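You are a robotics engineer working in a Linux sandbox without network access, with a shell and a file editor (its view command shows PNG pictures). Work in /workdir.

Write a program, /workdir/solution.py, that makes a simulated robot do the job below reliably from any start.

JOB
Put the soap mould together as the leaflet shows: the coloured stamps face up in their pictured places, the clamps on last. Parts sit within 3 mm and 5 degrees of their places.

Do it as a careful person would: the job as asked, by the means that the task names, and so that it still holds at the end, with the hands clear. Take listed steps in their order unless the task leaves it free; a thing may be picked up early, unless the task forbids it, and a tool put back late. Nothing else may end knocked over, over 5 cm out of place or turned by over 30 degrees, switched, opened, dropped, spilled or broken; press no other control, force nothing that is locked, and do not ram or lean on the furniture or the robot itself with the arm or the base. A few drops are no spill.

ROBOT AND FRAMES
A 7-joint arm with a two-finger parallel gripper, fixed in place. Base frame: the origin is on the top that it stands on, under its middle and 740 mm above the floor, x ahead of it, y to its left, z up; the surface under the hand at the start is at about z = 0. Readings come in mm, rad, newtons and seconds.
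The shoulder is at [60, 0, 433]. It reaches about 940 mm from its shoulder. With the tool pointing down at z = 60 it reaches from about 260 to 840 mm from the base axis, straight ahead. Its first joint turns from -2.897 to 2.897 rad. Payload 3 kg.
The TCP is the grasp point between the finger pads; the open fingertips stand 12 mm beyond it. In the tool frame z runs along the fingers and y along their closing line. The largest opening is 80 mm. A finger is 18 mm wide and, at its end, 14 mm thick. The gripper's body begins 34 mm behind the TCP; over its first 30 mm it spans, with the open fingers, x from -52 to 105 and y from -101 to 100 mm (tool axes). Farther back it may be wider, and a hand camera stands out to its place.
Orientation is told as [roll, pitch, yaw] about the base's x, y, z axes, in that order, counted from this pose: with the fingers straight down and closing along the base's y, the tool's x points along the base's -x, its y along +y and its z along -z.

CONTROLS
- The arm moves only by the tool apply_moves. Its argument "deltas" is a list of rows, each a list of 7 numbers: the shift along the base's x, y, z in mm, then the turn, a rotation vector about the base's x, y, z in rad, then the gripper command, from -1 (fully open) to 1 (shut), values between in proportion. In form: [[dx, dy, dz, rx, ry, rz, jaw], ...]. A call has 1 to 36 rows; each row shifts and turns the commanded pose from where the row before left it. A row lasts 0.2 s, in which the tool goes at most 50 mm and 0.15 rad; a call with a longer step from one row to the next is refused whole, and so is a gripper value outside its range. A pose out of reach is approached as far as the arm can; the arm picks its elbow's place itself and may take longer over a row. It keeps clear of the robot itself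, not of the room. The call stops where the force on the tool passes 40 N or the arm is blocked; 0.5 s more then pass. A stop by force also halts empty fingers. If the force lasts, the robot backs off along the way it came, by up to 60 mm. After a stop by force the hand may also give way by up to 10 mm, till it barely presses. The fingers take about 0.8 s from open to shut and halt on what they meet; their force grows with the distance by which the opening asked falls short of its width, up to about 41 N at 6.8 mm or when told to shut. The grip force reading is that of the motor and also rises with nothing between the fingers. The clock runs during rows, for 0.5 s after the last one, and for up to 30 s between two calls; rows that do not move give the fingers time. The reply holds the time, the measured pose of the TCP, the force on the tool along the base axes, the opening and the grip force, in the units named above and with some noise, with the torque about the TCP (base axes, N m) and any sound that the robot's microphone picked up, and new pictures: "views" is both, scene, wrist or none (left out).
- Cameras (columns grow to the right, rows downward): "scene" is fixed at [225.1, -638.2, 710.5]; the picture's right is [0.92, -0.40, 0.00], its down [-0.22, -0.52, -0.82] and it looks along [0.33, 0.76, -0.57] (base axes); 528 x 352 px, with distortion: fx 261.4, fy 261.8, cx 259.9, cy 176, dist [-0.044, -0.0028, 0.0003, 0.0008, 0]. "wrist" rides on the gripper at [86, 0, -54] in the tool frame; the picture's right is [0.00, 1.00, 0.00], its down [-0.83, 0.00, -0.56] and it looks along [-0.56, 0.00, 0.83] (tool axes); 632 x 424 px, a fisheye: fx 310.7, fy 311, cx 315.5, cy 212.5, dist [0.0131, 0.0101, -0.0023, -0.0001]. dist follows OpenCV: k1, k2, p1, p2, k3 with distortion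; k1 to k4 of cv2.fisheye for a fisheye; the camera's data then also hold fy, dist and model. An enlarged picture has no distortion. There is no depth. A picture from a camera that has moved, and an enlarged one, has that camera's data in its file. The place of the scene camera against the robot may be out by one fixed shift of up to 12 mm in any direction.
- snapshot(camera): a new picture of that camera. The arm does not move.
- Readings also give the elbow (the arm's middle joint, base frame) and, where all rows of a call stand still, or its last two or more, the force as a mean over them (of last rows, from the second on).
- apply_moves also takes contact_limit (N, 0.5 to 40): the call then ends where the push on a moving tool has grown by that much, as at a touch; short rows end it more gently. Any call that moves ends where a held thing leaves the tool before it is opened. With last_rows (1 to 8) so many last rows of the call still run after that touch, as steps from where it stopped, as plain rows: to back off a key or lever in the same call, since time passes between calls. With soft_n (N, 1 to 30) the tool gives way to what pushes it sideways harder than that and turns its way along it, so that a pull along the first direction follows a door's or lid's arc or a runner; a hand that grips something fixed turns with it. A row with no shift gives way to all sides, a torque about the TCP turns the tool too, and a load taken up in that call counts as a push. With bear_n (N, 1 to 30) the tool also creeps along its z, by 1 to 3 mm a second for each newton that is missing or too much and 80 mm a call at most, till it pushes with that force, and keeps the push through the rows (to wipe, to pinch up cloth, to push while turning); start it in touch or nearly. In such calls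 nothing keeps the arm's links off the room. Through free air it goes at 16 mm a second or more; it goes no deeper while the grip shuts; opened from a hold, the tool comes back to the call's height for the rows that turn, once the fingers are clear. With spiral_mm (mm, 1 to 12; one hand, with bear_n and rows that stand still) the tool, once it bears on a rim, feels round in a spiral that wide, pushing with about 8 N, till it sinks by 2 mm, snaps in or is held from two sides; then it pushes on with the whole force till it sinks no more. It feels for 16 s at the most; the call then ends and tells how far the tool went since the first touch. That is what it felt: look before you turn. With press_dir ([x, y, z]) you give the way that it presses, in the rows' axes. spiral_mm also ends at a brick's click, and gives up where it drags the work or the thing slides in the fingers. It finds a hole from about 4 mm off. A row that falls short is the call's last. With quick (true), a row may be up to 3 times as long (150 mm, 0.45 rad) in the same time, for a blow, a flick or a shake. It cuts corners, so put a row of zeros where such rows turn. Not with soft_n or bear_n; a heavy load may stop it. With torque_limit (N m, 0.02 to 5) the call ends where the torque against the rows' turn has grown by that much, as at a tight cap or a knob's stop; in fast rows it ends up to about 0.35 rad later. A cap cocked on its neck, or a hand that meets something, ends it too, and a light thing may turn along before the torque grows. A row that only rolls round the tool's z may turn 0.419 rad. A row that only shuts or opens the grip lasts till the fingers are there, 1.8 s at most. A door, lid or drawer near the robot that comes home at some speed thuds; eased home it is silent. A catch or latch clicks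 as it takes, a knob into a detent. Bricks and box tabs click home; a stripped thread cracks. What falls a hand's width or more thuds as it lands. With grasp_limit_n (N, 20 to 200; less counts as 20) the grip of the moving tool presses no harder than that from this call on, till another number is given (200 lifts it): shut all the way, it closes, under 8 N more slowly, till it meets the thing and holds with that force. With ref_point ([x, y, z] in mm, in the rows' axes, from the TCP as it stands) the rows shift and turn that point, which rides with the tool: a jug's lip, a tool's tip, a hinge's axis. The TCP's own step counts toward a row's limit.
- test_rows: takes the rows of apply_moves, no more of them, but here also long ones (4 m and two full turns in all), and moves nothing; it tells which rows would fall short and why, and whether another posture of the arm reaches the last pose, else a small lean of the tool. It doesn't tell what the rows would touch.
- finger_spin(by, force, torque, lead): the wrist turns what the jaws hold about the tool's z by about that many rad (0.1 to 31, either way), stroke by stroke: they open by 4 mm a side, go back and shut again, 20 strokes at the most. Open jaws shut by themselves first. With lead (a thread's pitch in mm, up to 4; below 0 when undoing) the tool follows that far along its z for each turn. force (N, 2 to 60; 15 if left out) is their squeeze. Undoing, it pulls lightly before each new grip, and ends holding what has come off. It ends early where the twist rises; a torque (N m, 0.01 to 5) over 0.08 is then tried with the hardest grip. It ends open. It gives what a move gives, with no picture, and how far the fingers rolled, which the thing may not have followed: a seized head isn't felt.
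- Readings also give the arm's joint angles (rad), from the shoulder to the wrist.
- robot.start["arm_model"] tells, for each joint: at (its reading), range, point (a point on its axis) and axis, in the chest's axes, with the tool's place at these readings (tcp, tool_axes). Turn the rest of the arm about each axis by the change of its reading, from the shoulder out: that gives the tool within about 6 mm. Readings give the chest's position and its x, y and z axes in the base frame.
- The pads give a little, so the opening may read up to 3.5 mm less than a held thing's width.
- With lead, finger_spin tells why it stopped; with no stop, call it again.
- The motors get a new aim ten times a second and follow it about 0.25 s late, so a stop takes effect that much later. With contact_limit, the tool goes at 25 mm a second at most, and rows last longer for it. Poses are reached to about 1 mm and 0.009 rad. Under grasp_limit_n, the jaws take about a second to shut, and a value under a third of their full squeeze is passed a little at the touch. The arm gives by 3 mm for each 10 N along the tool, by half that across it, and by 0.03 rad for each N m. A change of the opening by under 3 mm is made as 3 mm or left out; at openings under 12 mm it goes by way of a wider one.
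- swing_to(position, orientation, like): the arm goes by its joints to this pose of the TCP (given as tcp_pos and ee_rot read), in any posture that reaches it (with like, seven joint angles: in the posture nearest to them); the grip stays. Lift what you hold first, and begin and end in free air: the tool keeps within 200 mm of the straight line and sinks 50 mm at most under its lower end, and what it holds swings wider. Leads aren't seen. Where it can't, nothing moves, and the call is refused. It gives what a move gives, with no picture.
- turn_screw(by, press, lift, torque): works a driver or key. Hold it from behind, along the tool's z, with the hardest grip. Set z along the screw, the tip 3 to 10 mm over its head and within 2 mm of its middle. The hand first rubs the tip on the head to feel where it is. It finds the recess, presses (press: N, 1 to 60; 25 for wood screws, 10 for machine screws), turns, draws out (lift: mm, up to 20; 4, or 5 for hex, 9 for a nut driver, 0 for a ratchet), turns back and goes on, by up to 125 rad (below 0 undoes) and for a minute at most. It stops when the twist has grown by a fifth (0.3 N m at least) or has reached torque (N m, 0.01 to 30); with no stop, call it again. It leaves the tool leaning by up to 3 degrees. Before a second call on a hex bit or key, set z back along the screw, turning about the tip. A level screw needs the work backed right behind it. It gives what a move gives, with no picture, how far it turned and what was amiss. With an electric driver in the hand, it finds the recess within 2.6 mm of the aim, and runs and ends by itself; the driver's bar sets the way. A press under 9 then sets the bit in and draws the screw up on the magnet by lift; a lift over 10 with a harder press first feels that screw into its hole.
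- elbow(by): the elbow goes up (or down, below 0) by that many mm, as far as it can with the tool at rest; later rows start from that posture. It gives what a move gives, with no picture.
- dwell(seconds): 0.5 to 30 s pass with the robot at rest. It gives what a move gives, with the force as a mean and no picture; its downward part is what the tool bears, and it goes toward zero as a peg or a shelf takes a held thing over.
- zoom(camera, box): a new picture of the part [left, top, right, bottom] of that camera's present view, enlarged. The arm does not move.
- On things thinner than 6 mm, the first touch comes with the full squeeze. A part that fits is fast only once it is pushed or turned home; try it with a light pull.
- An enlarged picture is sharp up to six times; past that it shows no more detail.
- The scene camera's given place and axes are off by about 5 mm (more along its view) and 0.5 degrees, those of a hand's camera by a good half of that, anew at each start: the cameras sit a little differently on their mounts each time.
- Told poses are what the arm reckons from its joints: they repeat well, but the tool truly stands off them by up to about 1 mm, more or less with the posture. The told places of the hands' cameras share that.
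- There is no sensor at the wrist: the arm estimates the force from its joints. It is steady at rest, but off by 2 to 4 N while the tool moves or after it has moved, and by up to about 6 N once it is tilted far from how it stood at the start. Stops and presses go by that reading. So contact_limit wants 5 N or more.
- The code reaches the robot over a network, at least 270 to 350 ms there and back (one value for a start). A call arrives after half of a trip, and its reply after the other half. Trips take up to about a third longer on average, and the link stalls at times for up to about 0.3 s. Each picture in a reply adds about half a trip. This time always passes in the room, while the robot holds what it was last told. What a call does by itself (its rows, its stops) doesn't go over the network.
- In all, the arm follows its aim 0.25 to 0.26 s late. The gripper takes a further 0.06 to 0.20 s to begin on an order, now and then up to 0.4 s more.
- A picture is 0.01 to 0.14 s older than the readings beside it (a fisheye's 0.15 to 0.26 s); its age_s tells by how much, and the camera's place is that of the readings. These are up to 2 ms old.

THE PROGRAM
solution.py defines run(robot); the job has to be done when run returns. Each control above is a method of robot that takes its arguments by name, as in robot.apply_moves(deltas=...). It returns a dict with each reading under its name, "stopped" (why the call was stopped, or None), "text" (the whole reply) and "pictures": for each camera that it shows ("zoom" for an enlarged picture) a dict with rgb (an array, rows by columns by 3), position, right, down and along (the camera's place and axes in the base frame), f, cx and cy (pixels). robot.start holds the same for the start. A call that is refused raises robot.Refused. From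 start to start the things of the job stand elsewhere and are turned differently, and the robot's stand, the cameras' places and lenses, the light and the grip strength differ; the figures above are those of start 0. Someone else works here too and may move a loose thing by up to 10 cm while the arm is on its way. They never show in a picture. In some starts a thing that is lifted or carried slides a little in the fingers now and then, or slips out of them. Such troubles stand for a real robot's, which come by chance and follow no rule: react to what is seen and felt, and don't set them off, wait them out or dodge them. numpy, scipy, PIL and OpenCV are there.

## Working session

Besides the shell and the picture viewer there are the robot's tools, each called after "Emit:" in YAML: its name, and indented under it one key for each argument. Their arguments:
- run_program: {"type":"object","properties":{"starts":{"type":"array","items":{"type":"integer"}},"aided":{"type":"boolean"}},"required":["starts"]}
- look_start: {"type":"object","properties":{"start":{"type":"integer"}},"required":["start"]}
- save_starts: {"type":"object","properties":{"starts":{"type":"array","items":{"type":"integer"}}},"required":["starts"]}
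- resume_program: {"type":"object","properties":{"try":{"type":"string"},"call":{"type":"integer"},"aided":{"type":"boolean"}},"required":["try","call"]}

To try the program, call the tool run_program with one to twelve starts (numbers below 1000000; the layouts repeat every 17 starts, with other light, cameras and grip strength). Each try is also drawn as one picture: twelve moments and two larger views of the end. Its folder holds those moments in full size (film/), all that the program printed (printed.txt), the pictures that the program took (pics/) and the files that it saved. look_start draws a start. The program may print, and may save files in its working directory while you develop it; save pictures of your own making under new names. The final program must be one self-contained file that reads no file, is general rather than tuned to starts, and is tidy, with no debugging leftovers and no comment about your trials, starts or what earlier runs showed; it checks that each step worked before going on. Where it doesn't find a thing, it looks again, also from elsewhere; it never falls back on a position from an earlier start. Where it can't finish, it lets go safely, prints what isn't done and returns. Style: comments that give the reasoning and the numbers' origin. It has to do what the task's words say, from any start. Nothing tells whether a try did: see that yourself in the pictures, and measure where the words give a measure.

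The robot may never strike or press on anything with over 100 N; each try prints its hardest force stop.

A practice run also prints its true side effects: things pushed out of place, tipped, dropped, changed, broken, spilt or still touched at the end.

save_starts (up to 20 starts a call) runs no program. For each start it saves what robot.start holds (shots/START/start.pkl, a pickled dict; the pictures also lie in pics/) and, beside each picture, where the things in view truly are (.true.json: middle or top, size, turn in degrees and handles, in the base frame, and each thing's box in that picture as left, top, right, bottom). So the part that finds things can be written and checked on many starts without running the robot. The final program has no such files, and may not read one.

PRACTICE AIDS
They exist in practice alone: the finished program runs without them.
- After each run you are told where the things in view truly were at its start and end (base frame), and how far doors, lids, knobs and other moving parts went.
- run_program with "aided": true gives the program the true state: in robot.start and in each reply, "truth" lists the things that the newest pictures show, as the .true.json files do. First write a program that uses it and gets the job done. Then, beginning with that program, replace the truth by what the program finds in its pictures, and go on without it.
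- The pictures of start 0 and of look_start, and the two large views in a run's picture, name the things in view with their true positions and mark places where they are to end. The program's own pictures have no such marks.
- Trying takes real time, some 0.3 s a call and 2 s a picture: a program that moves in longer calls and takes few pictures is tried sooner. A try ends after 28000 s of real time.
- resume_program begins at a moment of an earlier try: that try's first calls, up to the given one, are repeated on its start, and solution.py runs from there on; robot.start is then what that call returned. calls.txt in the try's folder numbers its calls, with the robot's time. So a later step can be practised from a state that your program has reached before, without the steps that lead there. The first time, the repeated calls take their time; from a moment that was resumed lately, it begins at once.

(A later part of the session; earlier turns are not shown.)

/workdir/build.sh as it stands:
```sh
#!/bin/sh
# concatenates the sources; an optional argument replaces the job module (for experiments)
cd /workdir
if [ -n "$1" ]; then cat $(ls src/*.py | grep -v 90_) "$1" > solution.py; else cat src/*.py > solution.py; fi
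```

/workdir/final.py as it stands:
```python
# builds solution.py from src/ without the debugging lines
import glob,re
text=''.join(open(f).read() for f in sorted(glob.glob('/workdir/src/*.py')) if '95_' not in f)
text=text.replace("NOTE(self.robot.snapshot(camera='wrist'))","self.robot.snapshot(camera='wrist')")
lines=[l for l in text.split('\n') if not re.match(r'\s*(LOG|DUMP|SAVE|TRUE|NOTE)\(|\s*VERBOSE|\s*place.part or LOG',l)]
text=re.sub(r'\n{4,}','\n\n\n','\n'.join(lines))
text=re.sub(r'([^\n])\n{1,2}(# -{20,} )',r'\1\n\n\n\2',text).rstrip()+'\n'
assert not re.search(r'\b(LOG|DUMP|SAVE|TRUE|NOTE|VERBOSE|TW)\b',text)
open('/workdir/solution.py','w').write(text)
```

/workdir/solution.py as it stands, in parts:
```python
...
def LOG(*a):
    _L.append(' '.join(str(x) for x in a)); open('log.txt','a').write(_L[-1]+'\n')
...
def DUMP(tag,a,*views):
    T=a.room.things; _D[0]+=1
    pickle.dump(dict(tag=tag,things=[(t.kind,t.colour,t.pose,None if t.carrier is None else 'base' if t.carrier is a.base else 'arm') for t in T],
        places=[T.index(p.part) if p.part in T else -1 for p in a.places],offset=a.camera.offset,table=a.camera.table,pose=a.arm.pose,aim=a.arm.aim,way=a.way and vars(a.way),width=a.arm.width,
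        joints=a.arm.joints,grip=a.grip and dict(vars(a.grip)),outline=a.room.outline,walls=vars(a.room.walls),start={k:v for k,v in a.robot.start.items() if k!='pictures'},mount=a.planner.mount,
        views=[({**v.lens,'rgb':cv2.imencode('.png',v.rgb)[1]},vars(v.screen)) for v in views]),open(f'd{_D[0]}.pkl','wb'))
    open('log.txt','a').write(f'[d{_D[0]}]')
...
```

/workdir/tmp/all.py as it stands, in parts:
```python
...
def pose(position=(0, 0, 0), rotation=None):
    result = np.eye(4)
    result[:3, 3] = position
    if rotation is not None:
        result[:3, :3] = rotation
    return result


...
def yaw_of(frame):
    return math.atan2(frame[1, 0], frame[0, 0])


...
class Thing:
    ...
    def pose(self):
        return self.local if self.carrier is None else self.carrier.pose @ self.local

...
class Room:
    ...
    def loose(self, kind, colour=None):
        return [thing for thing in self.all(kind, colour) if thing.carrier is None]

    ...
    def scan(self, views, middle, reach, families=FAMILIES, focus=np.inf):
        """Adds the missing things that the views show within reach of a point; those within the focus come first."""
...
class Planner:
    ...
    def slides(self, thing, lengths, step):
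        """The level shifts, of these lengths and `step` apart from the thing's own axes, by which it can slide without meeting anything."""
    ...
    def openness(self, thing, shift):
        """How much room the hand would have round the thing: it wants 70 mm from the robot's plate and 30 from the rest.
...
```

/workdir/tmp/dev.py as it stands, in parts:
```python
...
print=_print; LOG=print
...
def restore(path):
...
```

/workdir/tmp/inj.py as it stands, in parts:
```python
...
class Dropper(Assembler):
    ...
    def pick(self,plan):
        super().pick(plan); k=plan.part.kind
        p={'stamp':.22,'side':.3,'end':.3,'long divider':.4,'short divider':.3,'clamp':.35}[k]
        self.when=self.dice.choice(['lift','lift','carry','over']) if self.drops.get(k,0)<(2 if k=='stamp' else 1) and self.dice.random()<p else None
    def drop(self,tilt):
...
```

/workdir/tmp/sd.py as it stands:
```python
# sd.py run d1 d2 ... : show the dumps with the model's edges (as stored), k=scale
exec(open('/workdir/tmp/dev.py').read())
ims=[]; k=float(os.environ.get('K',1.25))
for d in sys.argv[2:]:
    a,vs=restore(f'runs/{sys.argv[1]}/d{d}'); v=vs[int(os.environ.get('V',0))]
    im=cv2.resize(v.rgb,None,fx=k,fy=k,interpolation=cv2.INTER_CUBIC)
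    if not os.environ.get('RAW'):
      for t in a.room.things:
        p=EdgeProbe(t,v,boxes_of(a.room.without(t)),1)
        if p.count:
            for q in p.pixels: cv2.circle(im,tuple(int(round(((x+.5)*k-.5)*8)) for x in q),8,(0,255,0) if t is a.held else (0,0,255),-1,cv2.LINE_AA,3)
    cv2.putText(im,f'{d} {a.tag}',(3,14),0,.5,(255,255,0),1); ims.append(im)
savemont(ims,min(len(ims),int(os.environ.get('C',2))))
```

```bash
cd /workdir && head -32 runs/049_start1010/log.txt | cut -c1-150
```

```text
[d1]  locate 0.77 0 0 [-0.   0.3 -0.3  0.  -0.1  0. ]
[m2]  locate 0.78 0 0 [ 0.6 -0.4  0.2 -0.  -0.1  0.1]
[d2]  sight pink stamp 0.76 0.4 
  sight orange stamp 0.82 0.4 
  sight yellow stamp 0.76 0.6 
  sight green stamp 0.89 0.6 
  sight purple stamp 0.86 0.3 
  sight blue stamp 0.85 0.7 
  sight side 0.68 0.7 
side t=782
[d3]  inspect 0.68 [734.9 119.1  17.6] up [-0.   0.9 -0.4] [ 0.2  0.2  2.1  5.5 -0.3 -0.5]
    true-est [-0.4 -0.1  1.2] tilt 117 est 63.8
  shove side [713.4 158.6  41. ] [731.5 125.2  41. ] [ 0.  0. -1.]
  pushed [ 18.8 -33.3  -0.7] [-2.2, -1.0, 1.2] None
[d4]  inspect 0.63 [739.1 110.    6.5] up [-0.  1.  0.] [ -1.1 -18.9 -13.3 -26.3   0.8  -0.1]
    true-est [-0.6 -0.5  0.9] tilt 90 est 89.9
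  plan 14.9 aside [-58.   10.9   0. ] lean 30 bite 10
[d5]  near 0.80 [ 0.5 -0.3  0.3 -0.1 -0.   0.2]
  width 53.8
[d6]  held 0.73 [-0.9  0.6 -0.2  0.2  0.2  0.1]
    true-est [ 0.6 -0.5  0.6] tilt 90 est 90.0
[d7]  inspect 0.47 [  60.7 -375.1  126.6] up [-1. -0.  0.] [ 0.4 -0.4  0.4 -0.  -0.1 -0.1]
    true-est [-0.4  0.3 -0.1] tilt 90 est 89.9
  plan 5.9 aside [-3.   0.  21.9] lean 60 bite 20
[d8]  near 0.91 [-0.9 -0.2 -0.8 -0.1 -0.1  0.1]
  width 12.0
  refused 7 [-1.6  0.5 -0.   2.   0.   1.7 -3.1] [-1.8  0.2  0.1  2.7  1.   0.6  0.6] [  60.9 -396.9  255. ] [  57. -375.  175.]
[d9]  held 0.87 [ 0.5  0.   1.1  0.   0.6 -0. ]
    true-est [ 0.1 -0.1 -0.9] tilt 0 est 0.5
[d10]  inspect 0.75 [  59.4 -374.8   26.8] up [ 0. -0.  1.] [-0.4  0.2 -0.2 -0.9 -0.1  0. ]
    true-est [-0.4  0.8  0.2] tilt 0 est 1.0
  plan 1.0 seat [ 0.  0. 19.] lean 1 bite 20
```

Emit:
resume_program:
  try: "047_start1005"
  call: 395
  aided: true

```text
start 1005: the program ran to its end; ended at 1403 s after 294 calls; force stops 0; side effects: none; picture: runs/050_start1005/film.png
truly, at the start (base frame, mm): pink soap stamp middle [544.0, -109.0, 6.0], turned 136.0 degrees; orange soap stamp middle [213.0, 45.0, 6.0], turned -164.0 degrees; yellow soap stamp middle [251.0, -49.0, 6.0], turned -2.0 degrees; green soap stamp middle [280.0, -192.0, 6.0], turned 48.0 degrees; purple soap stamp middle [259.0, -367.0, 6.0], turned -166.0 degrees; blue soap stamp middle [197.0, -147.0, 6.0], turned -147.0 degrees; dark mould clamp middle [648.0, 232.0, 20.0], turned -144.0 degrees; dark mould clamp middle [676.0, 193.0, 20.0], turned -144.0 degrees; long divider middle [705.0, 155.0, 29.0], turned -144.0 degrees; mould side middle [733.0, 116.0, 33.0], turned -144.0 degrees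; mould side middle [762.0, 78.0, 33.0], turned 36.0 degrees; short divider middle [329.0, -237.0, 29.0], turned -135.0 degrees; short divider middle [359.0, -267.0, 29.0], turned -135.0 degrees; mould end middle [398.0, -154.0, 23.0], turned -41.0 degrees; mould end middle [472.0, -436.0, 23.0], turned -31.0 degrees; slotted rest middle [373.0, -281.0, 10.0], turned -135.0 degrees
truly, at the end (base frame, mm): pink soap stamp middle [517.0, 57.0, 26.0], turned -135.0 degrees; orange soap stamp middle [478.0, 17.0, 26.0], turned 45.0 degrees; yellow soap stamp middle [438.0, -22.0, 26.0], turned -135.0 degrees; green soap stamp middle [464.0, 110.0, 26.0], turned -135.0 degrees; purple soap stamp middle [424.0, 71.0, 26.0], turned -135.0 degrees; blue soap stamp middle [385.0, 31.0, 26.0], turned -135.0 degrees; dark mould clamp middle [373.0, -33.0, 62.0], turned -45.0 degrees; dark mould clamp middle [528.0, 121.0, 62.0], turned 135.0 degrees; long divider middle [451.0, 44.0, 47.0], turned -135.0 degrees; mould side middle [394.0, 100.0, 43.0], turned -135.0 degrees; mould side middle [508.0, -12.0, 43.0], turned 45.0 degrees; short divider middle [431.0, 24.0, 47.0], turned -45.0 degrees; short divider middle [470.0, 64.0, 47.0], turned -45.0 degrees; mould end middle [389.0, -18.0, 47.0], turned -45.0 degrees; mould end middle [513.0, 107.0, 47.0], turned 135.0 degrees; soap mould base middle [449.0, 46.0, 12.0], turned -135.0 degrees
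short divider: the short divider is not where it was
short divider: the short divider slipped out
done True []
```

Emit:
resume_program:
  try: "047_start1011"
  call: 964
  aided: true

```text
start 1011: the program ran to its end; ended at 2474 s after 187 calls; force stops 0; side effects: none; picture: runs/051_start1011/film.png
truly, at the start (base frame, mm): pink soap stamp middle [176.0, -506.0, 6.0], turned 72.0 degrees; orange soap stamp middle [437.0, -212.0, 6.0], turned -55.0 degrees; yellow soap stamp middle [135.0, -216.0, 6.0], turned -146.0 degrees; green soap stamp middle [23.0, -290.0, 6.0], turned 88.0 degrees; purple soap stamp middle [379.0, -300.0, 6.0], turned -19.0 degrees; blue soap stamp middle [246.0, -236.0, 6.0], turned 40.0 degrees; dark mould clamp middle [507.0, 327.0, 14.0], turned 9.0 degrees; dark mould clamp middle [623.0, 189.0, 19.0], turned 57.0 degrees; long divider middle [631.0, 113.0, 29.0], turned -122.0 degrees; mould side middle [671.0, 87.0, 33.0], turned -122.0 degrees; mould side middle [712.0, 61.0, 33.0], turned 58.0 degrees; short divider middle [223.0, -343.0, 29.0], turned -135.0 degrees; short divider middle [253.0, -373.0, 29.0], turned -135.0 degrees; mould end middle [410.0, -529.0, 23.0], turned -111.0 degrees; mould end middle [312.0, -432.0, 29.0], turned -135.0 degrees; slotted rest middle [631.0, 113.0, 10.0], turned -122.0 degrees
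truly, at the end (base frame, mm): pink soap stamp middle [411.0, -49.0, 26.0], turned 45.0 degrees; orange soap stamp middle [372.0, -89.0, 26.0], turned -135.0 degrees; yellow soap stamp middle [332.0, -129.0, 26.0], turned -135.0 degrees; green soap stamp middle [357.0, 4.0, 26.0], turned -135.0 degrees; purple soap stamp middle [318.0, -35.0, 26.0], turned -135.0 degrees; blue soap stamp middle [279.0, -74.0, 26.0], turned 45.0 degrees; dark mould clamp middle [267.0, -139.0, 62.0], turned -45.0 degrees; dark mould clamp middle [421.0, 15.0, 62.0], turned 135.0 degrees; long divider middle [344.0, -62.0, 47.0], turned -135.0 degrees; mould side middle [288.0, -6.0, 43.0], turned -135.0 degrees; mould side middle [401.0, -119.0, 43.0], turned 45.0 degrees; short divider middle [325.0, -82.0, 47.0], turned -45.0 degrees; short divider middle [364.0, -42.0, 47.0], turned 135.0 degrees; mould end middle [283.0, -124.0, 47.0], turned -45.0 degrees; mould end middle [407.0, 1.0, 47.0], turned 135.0 degrees; soap mould base middle [342.0, -60.0, 12.0], turned -135.0 degrees
clamp: the clamp has slid too far in the fingers
done True []
```

```bash
cd /workdir && grep -n "!!\|plan \|shove\|refused" runs/050_start1005/log.txt runs/051_start1011/log.txt | cut -c1-170 | head -40
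sed -i "s/p={'stamp':.22,'side':.3,'end':.3,'long divider':.4,'short divider':.3,'clamp':.35}/p={'stamp':.06,'side':.45,'end':.45,'long divider':.6,'short divider':.45,'clamp':.45}/; s/\['lift','lift','carry','over'\]/['lift','lift','lift','lift','carry','carry','over']/" tmp/inj.py && ./build.sh tmp/inj.py && python3 -c "import ast;ast.parse(open('solution.py').read())"
```

```text
runs/050_start1005/log.txt:15:  plan 10.0 aside [-55.   8.   0.] lean 0 bite 10
runs/050_start1005/log.txt:23:  plan 12.9 aside [ 3.  10.9  0. ] lean 30 bite 10
runs/050_start1005/log.txt:30:  plan 6.1 aside [ 3.   0.  17.9] lean 60 bite 20
runs/050_start1005/log.txt:37:  plan 1.2 seat [ 1.   0.  16.4] lean 9 bite 20
runs/050_start1005/log.txt:68:  plan 1.0 seat [ 1.   0.  16.4] lean 10 bite 20
runs/050_start1005/log.txt:92:[d28]!! short divider: the short divider is not where it was
runs/050_start1005/log.txt:95:  plan 1.6 seat [-20.   0.  15.] lean 0 bite 20
runs/050_start1005/log.txt:99:!! short divider: the short divider slipped out
runs/050_start1005/log.txt:102:  plan 1.6 seat [20.  0. 15.] lean 0 bite 20
runs/050_start1005/log.txt:124:  plan 1.6 seat [-20.   0.  15.] lean 0 bite 20
runs/050_start1005/log.txt:155:  plan 3.3 seat [21.   0.  21.4] lean 10 bite 6
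runs/050_start1005/log.txt:174:  plan 3.3 seat [-21.    0.   21.4] lean 10 bite 6
runs/050_start1005/log.txt:202:!! done True []
runs/051_start1011/log.txt:14:  plan 18.5 aside [-3.  13.7  0. ] lean 30 bite 3.2
runs/051_start1011/log.txt:31:  plan 7.7 aside [-3.9  0.  18. ] lean 50 bite 20
runs/051_start1011/log.txt:66:  plan 14.1 aside [-13.   10.9   0. ] lean 30 bite 10
runs/051_start1011/log.txt:74:  plan 7.7 aside [13.   0.   8.9] lean 60 bite 20
runs/051_start1011/log.txt:80:!! clamp: the clamp has slid too far in the fingers
runs/051_start1011/log.txt:86:  plan 8.9 aside [38.   0.   8.9] lean 60 bite 20
runs/051_start1011/log.txt:93:  plan 2.5 seat [-21.    0.   17.4] lean 10 bite 10
runs/051_start1011/log.txt:120:!! done True []
```

```bash
cd /workdir && sed -n 1,16p runs/051_start1011/log.txt | cut -c1-150; sed -n 60,92p runs/051_start1011/log.txt | cut -c1-150; head -3 runs/051_start1011/calls.txt; wc -l runs/047_start1011/calls.txt; ls runs/047_start1011/pics | wc -l
```

```text
[d1]  locate 0.71 0 0 [-0.7  0.7 -0.6  0.2  0.2  0.1]
[m2]  locate 0.71 0 0 [ 0.5 -0.6  0.1 -0.1  0.  -0.2]
[d2]  sight side 0.73 0.6 
  sight side 0.74 0.8 
  sight end 0.69 0.5 
  sight end 0.76 0.3 
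  sight long divider 0.79 0.6 
  sight short divider 0.90 0.3 
  sight short divider 0.31 0.6 
  sight clamp 0.77 0.3 
short divider t=2003
[d3][d4]  inspect 0.69 [ 150.9 -436.2    2.2] up [0. 1. 0.] [ 0.4 -5.9 -9.7  1.4 -0.5  0.4]
    true-est [-0.7 -0.2 -0.5] tilt 90 est 89.9
  plan 18.5 aside [-3.  13.7  0. ] lean 30 bite 3.2
[d5]  near 0.84 [ 0.1  0.  -0.8  0.   0.1  0.1]
  width 44.8
  sight short divider 0.90 0.4 
  sight short divider 0.92 0.5 
  sight clamp 0.79 0.4 
clamp t=2188
[d20]  inspect 0.64 [466.7 373.7   6.1] up [-0.  1. -0.] [ -0.3  -0.4   0.8   0.1  -0.1 179.9]
    true-est [-0.5 -0.1 -0.5] tilt 90 est 89.9
  plan 14.1 aside [-13.   10.9   0. ] lean 30 bite 10
[d21]  near 0.86 [ 0.4  0.3  0.1 -0.  -0.   0.2]
  width 27.2
[d22]  held 0.67 [-1.  -0.6  0.2 -0.  -0.1  0.1]
  held again 0.67 [-1.  -0.6  0.2 -0.  -0.1  0.1]
    true-est [0.5 0.1 0.1] tilt 90 est 89.7
[d23]  inspect 0.39 [387.5 329.4 104.3] up [ 1.  0. -0.] [ -0.3   0.7  -0.6   0.1   0.3 180. ]
    true-est [-0.3 -0.   0.8] tilt 90 est 89.9
  plan 7.7 aside [13.   0.   8.9] lean 60 bite 20
[d24]  near 0.92 [-0.1  0.2  0.3 -0.1 -0.1  0.1]
  width 12.1
[d25]  held 0.36 [ 0.2  0.  -0.   0.  -0.3  0. ]
  held again 0.61 [-12.7  -0.3   5.1  -0.1  -7.3  -0.2]
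    true-est [11.4  0.5 -7.2] tilt 0 est 7.3
!! clamp: the clamp has slid too far in the fingers
[d26]  held 0.69 [0.2 0.1 0.  0.1 0.2 0.1]
  held again 0.75 [ 0.1  0.1 -0.2  0.   0.1  0.1]
    true-est [12.2  0.4 -6.5] tilt 82 est 89.8
[d27]  inspect 0.51 [384.8 333.4 104.6] up [ 1. -0. -0.] [ 0.6  0.3  6.6 -0.8 -0.1  0. ]
    true-est [-0.6  0.5  0.3] tilt 90 est 89.9
  plan 8.9 aside [38.   0.   8.9] lean 60 bite 20
[d28]  near 0.94 [-0.1  0.2 -0.1  0.7  0.   0. ]
  width 12.1
[d29]  held 0.94 [-0.6 -0.1  0.2  0.  -0.3 -0.1]
    true-est [0.2 0.7 0.1] tilt 0 est 0.4
[d30]  inspect 0.66 [389.1 330.2  14.1] up [-0. -0.  1.] [ 0.1  0.7  0.1 -1.   0.3 -0.3]
    true-est [-0.3 -0.1 -0.1] tilt 0 est 1.0
1 1.1 s apply_moves
2 4.0 s swing_to
3 4.3 s snapshot
1275 runs/047_start1011/calls.txt
652
```

```bash
cd /workdir && python3 final.py && python3 tmp/unused.py; wc -l solution.py; grep -c "LOG\|DUMP" solution.py
```

```text
unused def __add__
unused def __len__
unused const _
142 12 2460
2459 solution.py
0
```

Emit:
run_program:
  starts: [165,166]

```text
start 165: the program ran to its end; ended at 1215 s after 552 calls; force stops 0; side effects: none; picture: runs/052_start165/film.png
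truly, at the start (base frame, mm): pink soap stamp middle [324.0, -33.0, 6.0], turned 42.0 degrees; orange soap stamp middle [168.0, -215.0, 6.0], turned -57.0 degrees; yellow soap stamp middle [433.0, -421.0, 6.0], turned 117.0 degrees; green soap stamp middle [310.0, -368.0, 6.0], turned 12.0 degrees; purple soap stamp middle [571.0, -81.0, 6.0], turned -63.0 degrees; blue soap stamp middle [228.0, 49.0, 6.0], turned -135.0 degrees; dark mould clamp middle [747.0, 401.0, 20.0], turned 43.0 degrees; dark mould clamp middle [739.0, 329.0, 20.0], turned -138.0 degrees; long divider middle [772.0, 293.0, 29.0], turned -138.0 degrees; mould side middle [804.0, 258.0, 33.0], turned -138.0 degrees; mould side middle [836.0, 222.0, 33.0], turned 42.0 degrees; short divider middle [376.0, -184.0, 29.0], turned -147.0 degrees; short divider middle [398.0, -219.0, 29.0], turned -147.0 degrees; mould end middle [421.0, -254.0, 29.0], turned -147.0 degrees; mould end middle [444.0, -290.0, 29.0], turned -147.0 degrees; slotted rest middle [410.0, -237.0, 10.0], turned -147.0 degrees
truly, at the end (base frame, mm): pink soap stamp middle [553.0, 92.0, 26.0], turned 45.0 degrees; orange soap stamp middle [513.0, 52.0, 26.0], turned -135.0 degrees; yellow soap stamp middle [473.0, 13.0, 26.0], turned -135.0 degrees; green soap stamp middle [499.0, 146.0, 26.0], turned -135.0 degrees; purple soap stamp middle [459.0, 106.0, 26.0], turned -135.0 degrees; blue soap stamp middle [420.0, 67.0, 26.0], turned -135.0 degrees; dark mould clamp middle [563.0, 156.0, 62.0], turned 135.0 degrees; dark mould clamp middle [408.0, 2.0, 62.0], turned -45.0 degrees; long divider middle [486.0, 79.0, 47.0], turned -135.0 degrees; mould side middle [429.0, 136.0, 43.0], turned -135.0 degrees; mould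 side middle [543.0, 23.0, 43.0], turned 45.0 degrees; short divider middle [466.0, 60.0, 47.0], turned 135.0 degrees; short divider middle [506.0, 99.0, 47.0], turned 135.0 degrees; mould end middle [548.0, 142.0, 47.0], turned 135.0 degrees; mould end middle [424.0, 17.0, 47.0], turned -45.0 degrees; soap mould base middle [484.0, 82.0, 12.0], turned -135.0 degrees
pink stamp: the pink stamp slipped out
pink stamp: the pink stamp is not under the hand
pink stamp: the pink stamp is not where it was
clamp: the clamp slipped out
The mould is together.

start 166: the program ran to its end; ended at 1347 s after 588 calls; force stops 0; side effects: none; picture: runs/052_start166/film.png
truly, at the start (base frame, mm): pink soap stamp middle [261.0, -51.0, 6.0], turned 9.0 degrees; orange soap stamp middle [358.0, -139.0, 6.0], turned -129.0 degrees; yellow soap stamp middle [495.0, -344.0, 6.0], turned 38.0 degrees; green soap stamp middle [97.0, -300.0, 6.0], turned 79.0 degrees; purple soap stamp middle [388.0, -334.0, 6.0], turned -55.0 degrees; blue soap stamp middle [113.0, -197.0, 6.0], turned 14.0 degrees; dark mould clamp middle [696.0, 100.0, 14.0], turned -65.0 degrees; dark mould clamp middle [750.0, -337.0, 14.0], turned -170.0 degrees; long divider middle [903.0, -147.0, 29.0], turned 165.0 degrees; mould side middle [890.0, -194.0, 33.0], turned 165.0 degrees; mould side middle [877.0, -240.0, 33.0], turned -15.0 degrees; short divider middle [252.0, -243.0, 29.0], turned 178.0 degrees; short divider middle [250.0, -285.0, 29.0], turned 178.0 degrees; mould end middle [249.0, -327.0, 29.0], turned 178.0 degrees; mould end middle [208.0, -494.0, 23.0], turned -137.0 degrees; slotted rest middle [249.0, -306.0, 10.0], turned 178.0 degrees
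truly, at the end (base frame, mm): pink soap stamp middle [606.0, -177.0, 26.0], turned -180.0 degrees; orange soap stamp middle [550.0, -177.0, 26.0], turned 0.0 degrees; yellow soap stamp middle [494.0, -177.0, 26.0], turned -180.0 degrees; green soap stamp middle [606.0, -100.0, 26.0], turned -180.0 degrees; purple soap stamp middle [550.0, -100.0, 26.0], turned -180.0 degrees; blue soap stamp middle [494.0, -100.0, 26.0], turned 0.0 degrees; dark mould clamp middle [658.0, -138.0, 62.0], turned -90.0 degrees; dark mould clamp middle [440.0, -138.0, 62.0], turned 90.0 degrees; long divider middle [550.0, -138.0, 47.0], turned -180.0 degrees; mould side middle [549.0, -58.0, 43.0], turned 180.0 degrees; mould side middle [549.0, -218.0, 43.0], turned 0.0 degrees; short divider middle [522.0, -138.0, 47.0], turned -90.0 degrees; short divider middle [578.0, -138.0, 47.0], turned 90.0 degrees; mould end middle [462.0, -138.0, 47.0], turned -90.0 degrees; mould end middle [638.0, -138.0, 47.0], turned 90.0 degrees; soap mould base middle [550.0, -135.0, 12.0], turned 180.0 degrees
The mould is together.
```

```bash
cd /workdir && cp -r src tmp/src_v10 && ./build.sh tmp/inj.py
```

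```text
(no output)
```

Emit:
run_program:
  starts: [1020,1021,1023,1024,1028,1031,1032,1035]
  aided: true

```text
start 1020: the program ran to its end; ended at 1542 s after 684 calls; force stops 0; side effects: none; picture: runs/053_start1020/film.png
truly, at the start (base frame, mm): pink soap stamp middle [484.0, 113.0, 6.0], turned 141.0 degrees; orange soap stamp middle [264.0, 9.0, 6.0], turned 97.0 degrees; yellow soap stamp middle [331.0, -27.0, 6.0], turned -4.0 degrees; green soap stamp middle [196.0, -200.0, 6.0], turned -67.0 degrees; purple soap stamp middle [671.0, -72.0, 6.0], turned 134.0 degrees; blue soap stamp middle [378.0, -266.0, 6.0], turned -57.0 degrees; dark mould clamp middle [183.0, 459.0, 14.0], turned 78.0 degrees; dark mould clamp middle [525.0, 484.0, 14.0], turned 86.0 degrees; long divider middle [372.0, 534.0, 29.0], turned -82.0 degrees; mould side middle [419.0, 540.0, 33.0], turned -82.0 degrees; mould side middle [467.0, 547.0, 33.0], turned 98.0 degrees; short divider middle [395.0, -93.0, 29.0], turned -101.0 degrees; short divider middle [437.0, -100.0, 29.0], turned -101.0 degrees; mould end middle [478.0, -108.0, 29.0], turned -101.0 degrees; mould end middle [519.0, -116.0, 29.0], turned -101.0 degrees; slotted rest middle [372.0, 534.0, 10.0], turned -82.0 degrees
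truly, at the end (base frame, mm): pink soap stamp middle [326.0, 256.0, 26.0], turned 90.0 degrees; orange soap stamp middle [326.0, 200.0, 26.0], turned -90.0 degrees; yellow soap stamp middle [326.0, 144.0, 26.0], turned -90.0 degrees; green soap stamp middle [249.0, 256.0, 26.0], turned -90.0 degrees; purple soap stamp middle [250.0, 200.0, 26.0], turned -90.0 degrees; blue soap stamp middle [250.0, 144.0, 26.0], turned -90.0 degrees; dark mould clamp middle [288.0, 310.0, 62.0], turned 0.0 degrees; dark mould clamp middle [287.0, 91.0, 62.0], turned -180.0 degrees; long divider middle [287.0, 200.0, 47.0], turned -90.0 degrees; mould side middle [207.0, 200.0, 43.0], turned -90.0 degrees; mould side middle [368.0, 200.0, 43.0], turned 90.0 degrees; short divider middle [287.0, 228.0, 47.0], turned 0.0 degrees; short divider middle [287.0, 172.0, 47.0], turned 0.0 degrees; mould end middle [287.0, 112.0, 47.0], turned 0.0 degrees; mould end middle [287.0, 288.0, 47.0], turned -180.0 degrees; soap mould base middle [284.0, 200.0, 12.0], turned -90.0 degrees
pink stamp: the pink stamp slipped out
side: the side slipped out
end: the end slipped out
long divider: the long divider slipped out
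short divider: the short divider slipped out
OK

start 1021: the program ran to its end; ended at 1587 s after 728 calls; force stops 0; side effects: none; picture: runs/053_start1021/film.png
truly, at the start (base frame, mm): pink soap stamp middle [335.0, 84.0, 6.0], turned 74.0 degrees; orange soap stamp middle [303.0, 143.0, 6.0], turned -88.0 degrees; yellow soap stamp middle [357.0, 209.0, 6.0], turned -176.0 degrees; green soap stamp middle [455.0, -45.0, 6.0], turned 92.0 degrees; purple soap stamp middle [582.0, 17.0, 6.0], turned 147.0 degrees; blue soap stamp middle [221.0, -32.0, 6.0], turned 38.0 degrees; dark mould clamp middle [102.0, 721.0, 14.0], turned -113.0 degrees; dark mould clamp middle [324.0, 718.0, 20.0], turned -83.0 degrees; long divider middle [371.0, 724.0, 29.0], turned -83.0 degrees; mould side middle [419.0, 730.0, 33.0], turned -83.0 degrees; mould side middle [466.0, 736.0, 33.0], turned 97.0 degrees; short divider middle [416.0, 127.0, 29.0], turned -93.0 degrees; short divider middle [458.0, 125.0, 29.0], turned -93.0 degrees; mould end middle [477.0, 330.0, 23.0], turned 117.0 degrees; mould end middle [661.0, 84.0, 23.0], turned -104.0 degrees; soap mould base middle [284.0, 400.0, 12.0], turned -90.0 degrees
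truly, at the end (base frame, mm): pink soap stamp middle [326.0, 456.0, 26.0], turned -90.0 degrees; orange soap stamp middle [326.0, 400.0, 26.0], turned 90.0 degrees; yellow soap stamp middle [326.0, 344.0, 26.0], turned -90.0 degrees; green soap stamp middle [250.0, 456.0, 26.0], turned -90.0 degrees; purple soap stamp middle [250.0, 400.0, 26.0], turned -90.0 degrees; blue soap stamp middle [250.0, 344.0, 26.0], turned -89.0 degrees; dark mould clamp middle [288.0, 509.0, 62.0], turned 180.0 degrees; dark mould clamp middle [287.0, 292.0, 62.0], turned -180.0 degrees; long divider middle [287.0, 400.0, 47.0], turned -90.0 degrees; mould side middle [368.0, 400.0, 43.0], turned 90.0 degrees; mould side middle [208.0, 400.0, 43.0], turned -90.0 degrees; short divider middle [287.0, 372.0, 47.0], turned 0.0 degrees; short divider middle [287.0, 428.0, 47.0], turned 0.0 degrees; mould end middle [287.0, 488.0, 47.0], turned 180.0 degrees; mould end middle [287.0, 312.0, 47.0], turned 0.0 degrees; soap mould base middle [284.0, 400.0, 12.0], turned -90.0 degrees
blue stamp: the blue stamp is not under the hand
blue stamp: the blue stamp is not where it was
side: the side slipped out
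side: the side is not where it was
side: the side is not where it was
end: the end slipped out
short divider: the short divider slipped out
OK

start 1023: the program ran to its end; ended at 2776 s after 1199 calls; force stops 0; side effects: none; picture: runs/053_start1023/film.png
truly, at the start (base frame, mm): pink soap stamp middle [257.0, -184.0, 6.0], turned -4.0 degrees; orange soap stamp middle [175.0, 43.0, 6.0], turned 176.0 degrees; yellow soap stamp middle [177.0, -99.0, 6.0], turned 85.0 degrees; green soap stamp middle [371.0, -175.0, 6.0], turned -42.0 degrees; purple soap stamp middle [581.0, 16.0, 6.0], turned 99.0 degrees; blue soap stamp middle [270.0, -64.0, 6.0], turned -78.0 degrees; dark mould clamp middle [-6.0, 369.0, 14.0], turned -1.0 degrees; dark mould clamp middle [248.0, 567.0, 20.0], turned -90.0 degrees; long divider middle [296.0, 567.0, 29.0], turned -90.0 degrees; mould side middle [344.0, 566.0, 33.0], turned -90.0 degrees; mould side middle [392.0, 566.0, 33.0], turned 90.0 degrees; short divider middle [350.0, -35.0, 29.0], turned -90.0 degrees; short divider middle [392.0, -35.0, 29.0], turned -90.0 degrees; mould end middle [454.0, 236.0, 23.0], turned -69.0 degrees; mould end middle [549.0, -125.0, 6.0], turned -2.0 degrees; slotted rest middle [413.0, -35.0, 10.0], turned -90.0 degrees
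truly, at the end (base frame, mm): pink soap stamp middle [313.0, 302.0, 26.0], turned 88.0 degrees; orange soap stamp middle [311.0, 246.0, 26.0], turned -92.0 degrees; yellow soap stamp middle [308.0, 190.0, 26.0], turned -92.0 degrees; green soap stamp middle [237.0, 305.0, 26.0], turned -92.0 degrees; purple soap stamp middle [235.0, 249.0, 26.0], turned -92.0 degrees; blue soap stamp middle [232.0, 193.0, 26.0], turned -92.0 degrees; dark mould clamp middle [277.0, 356.0, 62.0], turned -2.0 degrees; dark mould clamp middle [268.0, 138.0, 62.0], turned 178.0 degrees; long divider middle [272.0, 247.0, 47.0], turned -92.0 degrees; mould side middle [353.0, 245.0, 43.0], turned 88.0 degrees; mould side middle [193.0, 250.0, 43.0], turned -92.0 degrees; short divider middle [271.0, 219.0, 47.0], turned -2.0 degrees; short divider middle [273.0, 275.0, 47.0], turned 178.0 degrees; mould end middle [276.0, 335.0, 47.0], turned 178.0 degrees; mould end middle [269.0, 159.0, 47.0], turned 178.0 degrees; soap mould base middle [269.0, 247.0, 12.0], turned -92.0 degrees
orange stamp: the orange stamp slipped out
orange stamp: the orange stamp is not where it was
orange stamp: the orange stamp slipped out
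yellow stamp: the yellow stamp is not under the hand
purple stamp: the purple stamp slipped out
blue stamp: the blue stamp slipped out
side: the side slipped out
side: the side slipped out
side: the side slipped out
side: the side slipped out
side: the side is not where it was
end: the end slipped out
long divider: the long divider slipped out
long divider: the clamp slipped out
long divider: the long divider has slid too far in the fingers
short divider: the short divider slipped out
clamp: the clamp is not where it was
OK

start 1024: the program ran to its end; ended at 1811 s after 778 calls; force stops 0; side effects: none; picture: runs/053_start1024/film.png
truly, at the start (base frame, mm): pink soap stamp middle [458.0, 260.0, 6.0], turned 46.0 degrees; orange soap stamp middle [464.0, 468.0, 6.0], turned -120.0 degrees; yellow soap stamp middle [362.0, -15.0, 6.0], turned -82.0 degrees; green soap stamp middle [207.0, 156.0, 6.0], turned -95.0 degrees; purple soap stamp middle [292.0, 157.0, 6.0], turned 55.0 degrees; blue soap stamp middle [199.0, 96.0, 6.0], turned -94.0 degrees; dark mould clamp middle [216.0, 766.0, 14.0], turned 109.0 degrees; dark mould clamp middle [350.0, 690.0, 20.0], turned -87.0 degrees; long divider middle [398.0, 692.0, 29.0], turned -87.0 degrees; mould side middle [446.0, 695.0, 33.0], turned -87.0 degrees; mould side middle [494.0, 697.0, 33.0], turned 93.0 degrees; short divider middle [374.0, 113.0, 29.0], turned -86.0 degrees; short divider middle [416.0, 116.0, 29.0], turned -86.0 degrees; mould end middle [632.0, 33.0, 23.0], turned 95.0 degrees; mould end middle [500.0, 122.0, 29.0], turned -86.0 degrees; soap mould base middle [285.0, 400.0, 12.0], turned -90.0 degrees
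truly, at the end (base frame, mm): pink soap stamp middle [326.0, 456.0, 26.0], turned -90.0 degrees; orange soap stamp middle [326.0, 400.0, 26.0], turned -90.0 degrees; yellow soap stamp middle [326.0, 344.0, 26.0], turned -90.0 degrees; green soap stamp middle [250.0, 456.0, 26.0], turned -90.0 degrees; purple soap stamp middle [250.0, 400.0, 26.0], turned -90.0 degrees; blue soap stamp middle [250.0, 344.0, 26.0], turned 90.0 degrees; dark mould clamp middle [288.0, 509.0, 62.0], turned -180.0 degrees; dark mould clamp middle [288.0, 291.0, 62.0], turned -180.0 degrees; long divider middle [287.0, 400.0, 47.0], turned -90.0 degrees; mould side middle [208.0, 400.0, 43.0], turned -90.0 degrees; mould side middle [368.0, 400.0, 43.0], turned 90.0 degrees; short divider middle [287.0, 428.0, 47.0], turned 0.0 degrees; short divider middle [287.0, 372.0, 47.0], turned 0.0 degrees; mould end middle [287.0, 488.0, 47.0], turned 180.0 degrees; mould end middle [287.0, 312.0, 47.0], turned 0.0 degrees; soap mould base middle [284.0, 400.0, 12.0], turned -90.0 degrees
long divider: the long divider slipped out
short divider: the short divider slipped out
clamp: the clamp slipped out
clamp: the clamp is not where it was
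clamp: the clamp is not where it was
OK

start 1028: the program ran to its end; ended at 1959 s after 867 calls; force stops 0; side effects: none; picture: runs/053_start1028/film.png
truly, at the start (base frame, mm): pink soap stamp middle [176.0, -506.0, 6.0], turned 72.0 degrees; orange soap stamp middle [437.0, -212.0, 6.0], turned -55.0 degrees; yellow soap stamp middle [135.0, -216.0, 6.0], turned -146.0 degrees; green soap stamp middle [23.0, -290.0, 6.0], turned 88.0 degrees; purple soap stamp middle [379.0, -300.0, 6.0], turned -19.0 degrees; blue soap stamp middle [246.0, -236.0, 6.0], turned 40.0 degrees; dark mould clamp middle [507.0, 327.0, 14.0], turned 9.0 degrees; dark mould clamp middle [623.0, 189.0, 19.0], turned 57.0 degrees; long divider middle [631.0, 113.0, 29.0], turned -122.0 degrees; mould side middle [671.0, 87.0, 33.0], turned -122.0 degrees; mould side middle [712.0, 61.0, 33.0], turned 58.0 degrees; short divider middle [223.0, -343.0, 29.0], turned -135.0 degrees; short divider middle [253.0, -373.0, 29.0], turned -135.0 degrees; mould end middle [410.0, -529.0, 23.0], turned -111.0 degrees; mould end middle [312.0, -432.0, 29.0], turned -135.0 degrees; slotted rest middle [267.0, -387.0, 10.0], turned -135.0 degrees
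truly, at the end (base frame, mm): pink soap stamp middle [411.0, -49.0, 26.0], turned 45.0 degrees; orange soap stamp middle [372.0, -88.0, 26.0], turned 45.0 degrees; yellow soap stamp middle [332.0, -128.0, 26.0], turned -135.0 degrees; green soap stamp middle [358.0, 5.0, 26.0], turned -135.0 degrees; purple soap stamp middle [318.0, -35.0, 26.0], turned -135.0 degrees; blue soap stamp middle [279.0, -75.0, 26.0], turned 45.0 degrees; dark mould clamp middle [422.0, 15.0, 62.0], turned 135.0 degrees; dark mould clamp middle [268.0, -139.0, 62.0], turned 135.0 degrees; long divider middle [344.0, -62.0, 47.0], turned -135.0 degrees; mould side middle [402.0, -118.0, 43.0], turned 45.0 degrees; mould side middle [288.0, -5.0, 43.0], turned -135.0 degrees; short divider middle [364.0, -42.0, 47.0], turned -45.0 degrees; short divider middle [325.0, -81.0, 47.0], turned 135.0 degrees; mould end middle [282.0, -124.0, 47.0], turned -45.0 degrees; mould end middle [407.0, 1.0, 47.0], turned 135.0 degrees; soap mould base middle [343.0, -59.0, 12.0], turned -135.0 degrees
green stamp: the green stamp is not under the hand
green stamp: the green stamp is not where it was
green stamp: the green stamp slipped out
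side: the side slipped out
side: the side is not where it was
side: the side is not where it was
end: the end slipped out
end: the end slipped out
end: the end slipped out
long divider: the long divider is not where it was
short divider: the short divider slipped out
clamp: the clamp slipped out
clamp: the clamp slipped out
OK

start 1031: the program ran to its end; ended at 1525 s after 684 calls; force stops 0; side effects: none; picture: runs/053_start1031/film.png
truly, at the start (base frame, mm): pink soap stamp middle [485.0, 54.0, 6.0], turned 113.0 degrees; orange soap stamp middle [295.0, -251.0, 6.0], turned 169.0 degrees; yellow soap stamp middle [631.0, -50.0, 6.0], turned 84.0 degrees; green soap stamp middle [219.0, -191.0, 6.0], turned -73.0 degrees; purple soap stamp middle [267.0, -24.0, 6.0], turned -57.0 degrees; blue soap stamp middle [454.0, -224.0, 6.0], turned -138.0 degrees; dark mould clamp middle [184.0, 524.0, 14.0], turned 64.0 degrees; dark mould clamp middle [351.0, 526.0, 20.0], turned -77.0 degrees; long divider middle [398.0, 537.0, 29.0], turned -77.0 degrees; mould side middle [444.0, 548.0, 33.0], turned -77.0 degrees; mould side middle [491.0, 559.0, 33.0], turned 103.0 degrees; short divider middle [412.0, -92.0, 29.0], turned -89.0 degrees; short divider middle [454.0, -91.0, 29.0], turned -89.0 degrees; mould end middle [496.0, -91.0, 29.0], turned -89.0 degrees; mould end middle [538.0, -90.0, 29.0], turned -89.0 degrees; leaflet middle [645.0, 239.0, 133.0], turned -90.0 degrees
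truly, at the end (base frame, mm): pink soap stamp middle [326.0, 256.0, 26.0], turned 90.0 degrees; orange soap stamp middle [326.0, 200.0, 26.0], turned -90.0 degrees; yellow soap stamp middle [326.0, 144.0, 26.0], turned -90.0 degrees; green soap stamp middle [250.0, 256.0, 26.0], turned -90.0 degrees; purple soap stamp middle [250.0, 200.0, 26.0], turned -90.0 degrees; blue soap stamp middle [250.0, 144.0, 26.0], turned -90.0 degrees; dark mould clamp middle [288.0, 309.0, 62.0], turned -180.0 degrees; dark mould clamp middle [287.0, 91.0, 62.0], turned 0.0 degrees; long divider middle [288.0, 200.0, 47.0], turned -90.0 degrees; mould side middle [208.0, 200.0, 43.0], turned -90.0 degrees; mould side middle [368.0, 200.0, 43.0], turned 90.0 degrees; short divider middle [288.0, 228.0, 47.0], turned 0.0 degrees; short divider middle [287.0, 172.0, 47.0], turned 0.0 degrees; mould end middle [287.0, 112.0, 47.0], turned 0.0 degrees; mould end middle [288.0, 288.0, 47.0], turned -180.0 degrees; soap mould base middle [284.0, 200.0, 12.0], turned -90.0 degrees
end: the end slipped out
long divider: the long divider slipped out
short divider: the short divider slipped out
clamp: the clamp slipped out
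clamp: the clamp is not where it was
OK

start 1032: the program ran to its end; ended at 1293 s after 588 calls; force stops 0; side effects: none; picture: runs/053_start1032/film.png
truly, at the start (base frame, mm): pink soap stamp middle [324.0, -33.0, 6.0], turned 42.0 degrees; orange soap stamp middle [168.0, -215.0, 6.0], turned -57.0 degrees; yellow soap stamp middle [433.0, -421.0, 6.0], turned 117.0 degrees; green soap stamp middle [310.0, -368.0, 6.0], turned 12.0 degrees; purple soap stamp middle [571.0, -81.0, 6.0], turned -63.0 degrees; blue soap stamp middle [228.0, 49.0, 6.0], turned -135.0 degrees; dark mould clamp middle [747.0, 401.0, 20.0], turned 43.0 degrees; dark mould clamp middle [739.0, 329.0, 20.0], turned -138.0 degrees; long divider middle [772.0, 293.0, 29.0], turned -138.0 degrees; mould side middle [804.0, 258.0, 33.0], turned -138.0 degrees; mould side middle [836.0, 222.0, 33.0], turned 42.0 degrees; short divider middle [376.0, -184.0, 29.0], turned -147.0 degrees; short divider middle [398.0, -219.0, 29.0], turned -147.0 degrees; mould end middle [421.0, -254.0, 29.0], turned -147.0 degrees; mould end middle [444.0, -290.0, 29.0], turned -147.0 degrees; slotted rest middle [410.0, -237.0, 10.0], turned -147.0 degrees
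truly, at the end (base frame, mm): pink soap stamp middle [553.0, 92.0, 26.0], turned 45.0 degrees; orange soap stamp middle [513.0, 52.0, 26.0], turned -135.0 degrees; yellow soap stamp middle [473.0, 13.0, 26.0], turned -135.0 degrees; green soap stamp middle [499.0, 146.0, 26.0], turned -135.0 degrees; purple soap stamp middle [459.0, 106.0, 26.0], turned -135.0 degrees; blue soap stamp middle [420.0, 67.0, 26.0], turned 45.0 degrees; dark mould clamp middle [409.0, 2.0, 62.0], turned 135.0 degrees; dark mould clamp middle [564.0, 156.0, 62.0], turned 135.0 degrees; long divider middle [486.0, 79.0, 47.0], turned -135.0 degrees; mould side middle [430.0, 136.0, 43.0], turned -135.0 degrees; mould side middle [543.0, 23.0, 43.0], turned 45.0 degrees; short divider middle [467.0, 59.0, 47.0], turned 135.0 degrees; short divider middle [506.0, 99.0, 47.0], turned 135.0 degrees; mould end middle [549.0, 141.0, 47.0], turned 135.0 degrees; mould end middle [424.0, 17.0, 47.0], turned -45.0 degrees; soap mould base middle [484.0, 82.0, 12.0], turned -135.0 degrees
long divider: the long divider has turned in the fingers
short divider: the short divider slipped out
clamp: the clamp slipped out
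OK

start 1035: the program ran to its end; ended at 1406 s after 559 calls; force stops 0; side effects: none; picture: runs/053_start1035/film.png
truly, at the start (base frame, mm): pink soap stamp middle [487.0, -234.0, 6.0], turned -176.0 degrees; orange soap stamp middle [183.0, -43.0, 6.0], turned -120.0 degrees; yellow soap stamp middle [217.0, -142.0, 6.0], turned -91.0 degrees; green soap stamp middle [152.0, -221.0, 6.0], turned -122.0 degrees; purple soap stamp middle [345.0, -215.0, 6.0], turned 161.0 degrees; blue soap stamp middle [318.0, -77.0, 6.0], turned -68.0 degrees; dark mould clamp middle [168.0, 394.0, 14.0], turned -165.0 degrees; dark mould clamp middle [496.0, 537.0, 14.0], turned 101.0 degrees; long divider middle [313.0, 552.0, 29.0], turned -105.0 degrees; mould side middle [360.0, 540.0, 33.0], turned -105.0 degrees; mould side middle [406.0, 528.0, 33.0], turned 75.0 degrees; short divider middle [411.0, -61.0, 29.0], turned -92.0 degrees; short divider middle [453.0, -63.0, 29.0], turned -92.0 degrees; mould end middle [438.0, 176.0, 23.0], turned -84.0 degrees; mould end middle [506.0, 135.0, 23.0], turned -97.0 degrees; leaflet middle [657.0, 233.0, 133.0], turned -93.0 degrees
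truly, at the end (base frame, mm): pink soap stamp middle [325.0, 256.0, 26.0], turned -90.0 degrees; orange soap stamp middle [325.0, 200.0, 26.0], turned -90.0 degrees; yellow soap stamp middle [326.0, 145.0, 26.0], turned -90.0 degrees; green soap stamp middle [250.0, 256.0, 26.0], turned -90.0 degrees; purple soap stamp middle [250.0, 200.0, 26.0], turned -90.0 degrees; blue soap stamp middle [250.0, 144.0, 26.0], turned -90.0 degrees; dark mould clamp middle [416.0, -299.0, 6.0], turned 140.0 degrees; dark mould clamp middle [15.0, 508.0, 14.0], turned -85.0 degrees; long divider middle [313.0, 552.0, 29.0], turned -105.0 degrees; mould side middle [208.0, 201.0, 43.0], turned -90.0 degrees; mould side middle [368.0, 200.0, 43.0], turned 90.0 degrees; short divider middle [411.0, -61.0, 29.0], turned -92.0 degrees; short divider middle [453.0, -63.0, 29.0], turned -92.0 degrees; mould end middle [424.0, 174.0, 6.0], turned -89.0 degrees; mould end middle [289.0, 288.0, 47.0], turned 180.0 degrees; soap mould base middle [284.0, 200.0, 12.0], turned -90.0 degrees
side: the side slipped out
end: the end slipped out
end: the clamp slipped out
end: the clamp slipped out
end: the end cannot be reached
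end: the end cannot be reached
end: the end cannot be reached
end: the end cannot be reached
end: the end cannot be reached
end: the end cannot be reached
end: the end cannot be reached
end: the end cannot be reached
end: the end cannot be reached
end: the end cannot be reached
end: the end cannot be reached
end: the end cannot be reached
Not done: end, long divider, short divider, short divider, clamp, clamp
```

```bash
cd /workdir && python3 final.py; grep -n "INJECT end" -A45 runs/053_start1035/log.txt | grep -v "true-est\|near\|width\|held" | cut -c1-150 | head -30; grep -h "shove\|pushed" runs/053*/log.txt
```

```text
183:  INJECT end [436.8 176.6  80.6]
184-!! end: the end slipped out
185-[d65][d66]  inspect 0.68 [506.7 135.1  22.4] up [-0.  0.  1.] [ 0.3 -0.3 -0.9  0.1 -0.1 -0. ]
187-  plan 7.6 aside [56.   0.  31.4] lean 10 bite 5
192-[d69]  inspect 0.69 [ 442.2 -266.7   23.4] up [-0.  0.  1.] [ 0.3  0.9  0.4  0.3  0.5 -0.2]
194-  plan 1.2 seat [-1.   0.  16.4] lean 10 bite 20
199-[m39]  locate 0.80 0 0 [-0.3 -0.5 -0.3 -0.1 -0.2  0.1]
202-[m40]  try (0.8, 0, 0) above 52.7/inf beside 0.2 [-0.2 -0.1 52.6  0.2  0.  -0.1] None [0.9, 0.9, -0.4]
205-[m41]  try (0.8, 0, 0) above 39.2/42.2 beside 0.7 [-0.1  0.3 39.   0.2  0.1 -0.2] None [1.1, 0.2, 0.4]
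208-[m42]  try (0.8, 0, 0) above 5.9/10.0 beside 0.7 [-0.  -0.5  5.8  0.  -0.  -0.2] None [1.3, 0.3, 2.4]
209-[d75][m43]  sight end 0.87 0.4 
210-end t=869
211-[d76]  inspect 0.73 [424.  174.4   6. ] up [0. 1. 0.] [ 0.4 -0.1 -0.2 -0.1 -0.1  0.1]
213-[d77]  inspect 0.78 [496.5 537.8  14.2] up [-0. -0.  1.] [   0.6   -0.1   -0.6   -0.2    0.4 -179.9]
215-  borrow clamp 1.9 [-21.    0.    7.4] [ 15.6 508.1  14. ]
218-  INJECT clamp [495.9 537.8 107.5]
219-  SOUND None 911.5
220-!! end: the clamp slipped out
221-[d79][d80]  inspect 0.75 [423.9 174.5   6. ] up [0. 1. 0.] [ 0.1  0.  -0.1 -0.1 -0.   0. ]
223-[d81]  inspect 0.76 [496.7 538.5  14.3] up [0. 0. 1.] [ 0.1 -0.1 -0.1  0.3  0.  -0. ]
225-  borrow clamp 1.9 [21.   0.   7.4] [ 15.6 508.1  14. ]
  shove side [513.9  22.2  13.5] [550.4  11.6  13.5] [ 0.  0. -1.]
  pushed [ 36.4 -10.6   0.2] [0.2, 0.3, -0.3] None
```

```bash
cd /workdir && RAW=1 K=1 python3 tmp/sd.py 053_start1035 80 && cat > tmp/t16.py <<'E'
exec(open('/workdir/tmp/dev.py').read())
a,vs=restore('runs/053_start1035/d80'); P=a.planner; a.room.scan(vs,vs[0].eye,430)
for t in a.room.things:
    if t.kind!='stamp': print(t.name,t.pose[:3,3],round(np.degrees(yaw_of(t.pose))),t.pose[2,:3])
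thing=a.room.loose('end')[0]; now=P.openness(thing,np.zeros(3))
print([(round(P.openness(thing,s)-now),s[:2].round()) for s in P.slides(thing,(30,60,90,130,180,230),90)])
E
python3 tmp/t16.py
```

```text
base [285.19 200.66  11.57] -90 [-0.  0.  1.]
leaflet [638.89 239.18 128.07] -92 [ 0.   -0.51  0.86]
short rest [475.23 -62.54   9.71] -92 [-0.    0.01  1.  ]
short divider [411.16 -60.6   30.14] 88 [-0.   -0.01  1.  ]
short divider [452.82 -61.59  29.09] 88 [ 0.   -0.01  1.  ]
long divider [314.25 551.9   29.6 ] 75 [0.   0.01 1.  ]
clamp [169.65 393.06  14.29] 16 [0.   0.01 1.  ]
long rest [313.8  551.89   9.95] 75 [ 0. -0.  1.]
side [368.82 200.93  42.83] 90 [0. 0. 1.]
side [208.66 200.67  42.72] -90 [-0.  0.  1.]
end [288.53 288.59  46.39] -180 [-0. -0.  1.]
clamp [496.77 538.55  14.48] -79 [ 0. -0.  1.]
end [423.95 174.4    5.83] 91 [0. 1. 0.]
[(0, array([-0., 30.])), (0, array([  0., -30.])), (1, array([  1., -60.])), (24, array([30.,  0.])), (24, array([60.,  1.])), (11, array([90.,  1.]))]
```

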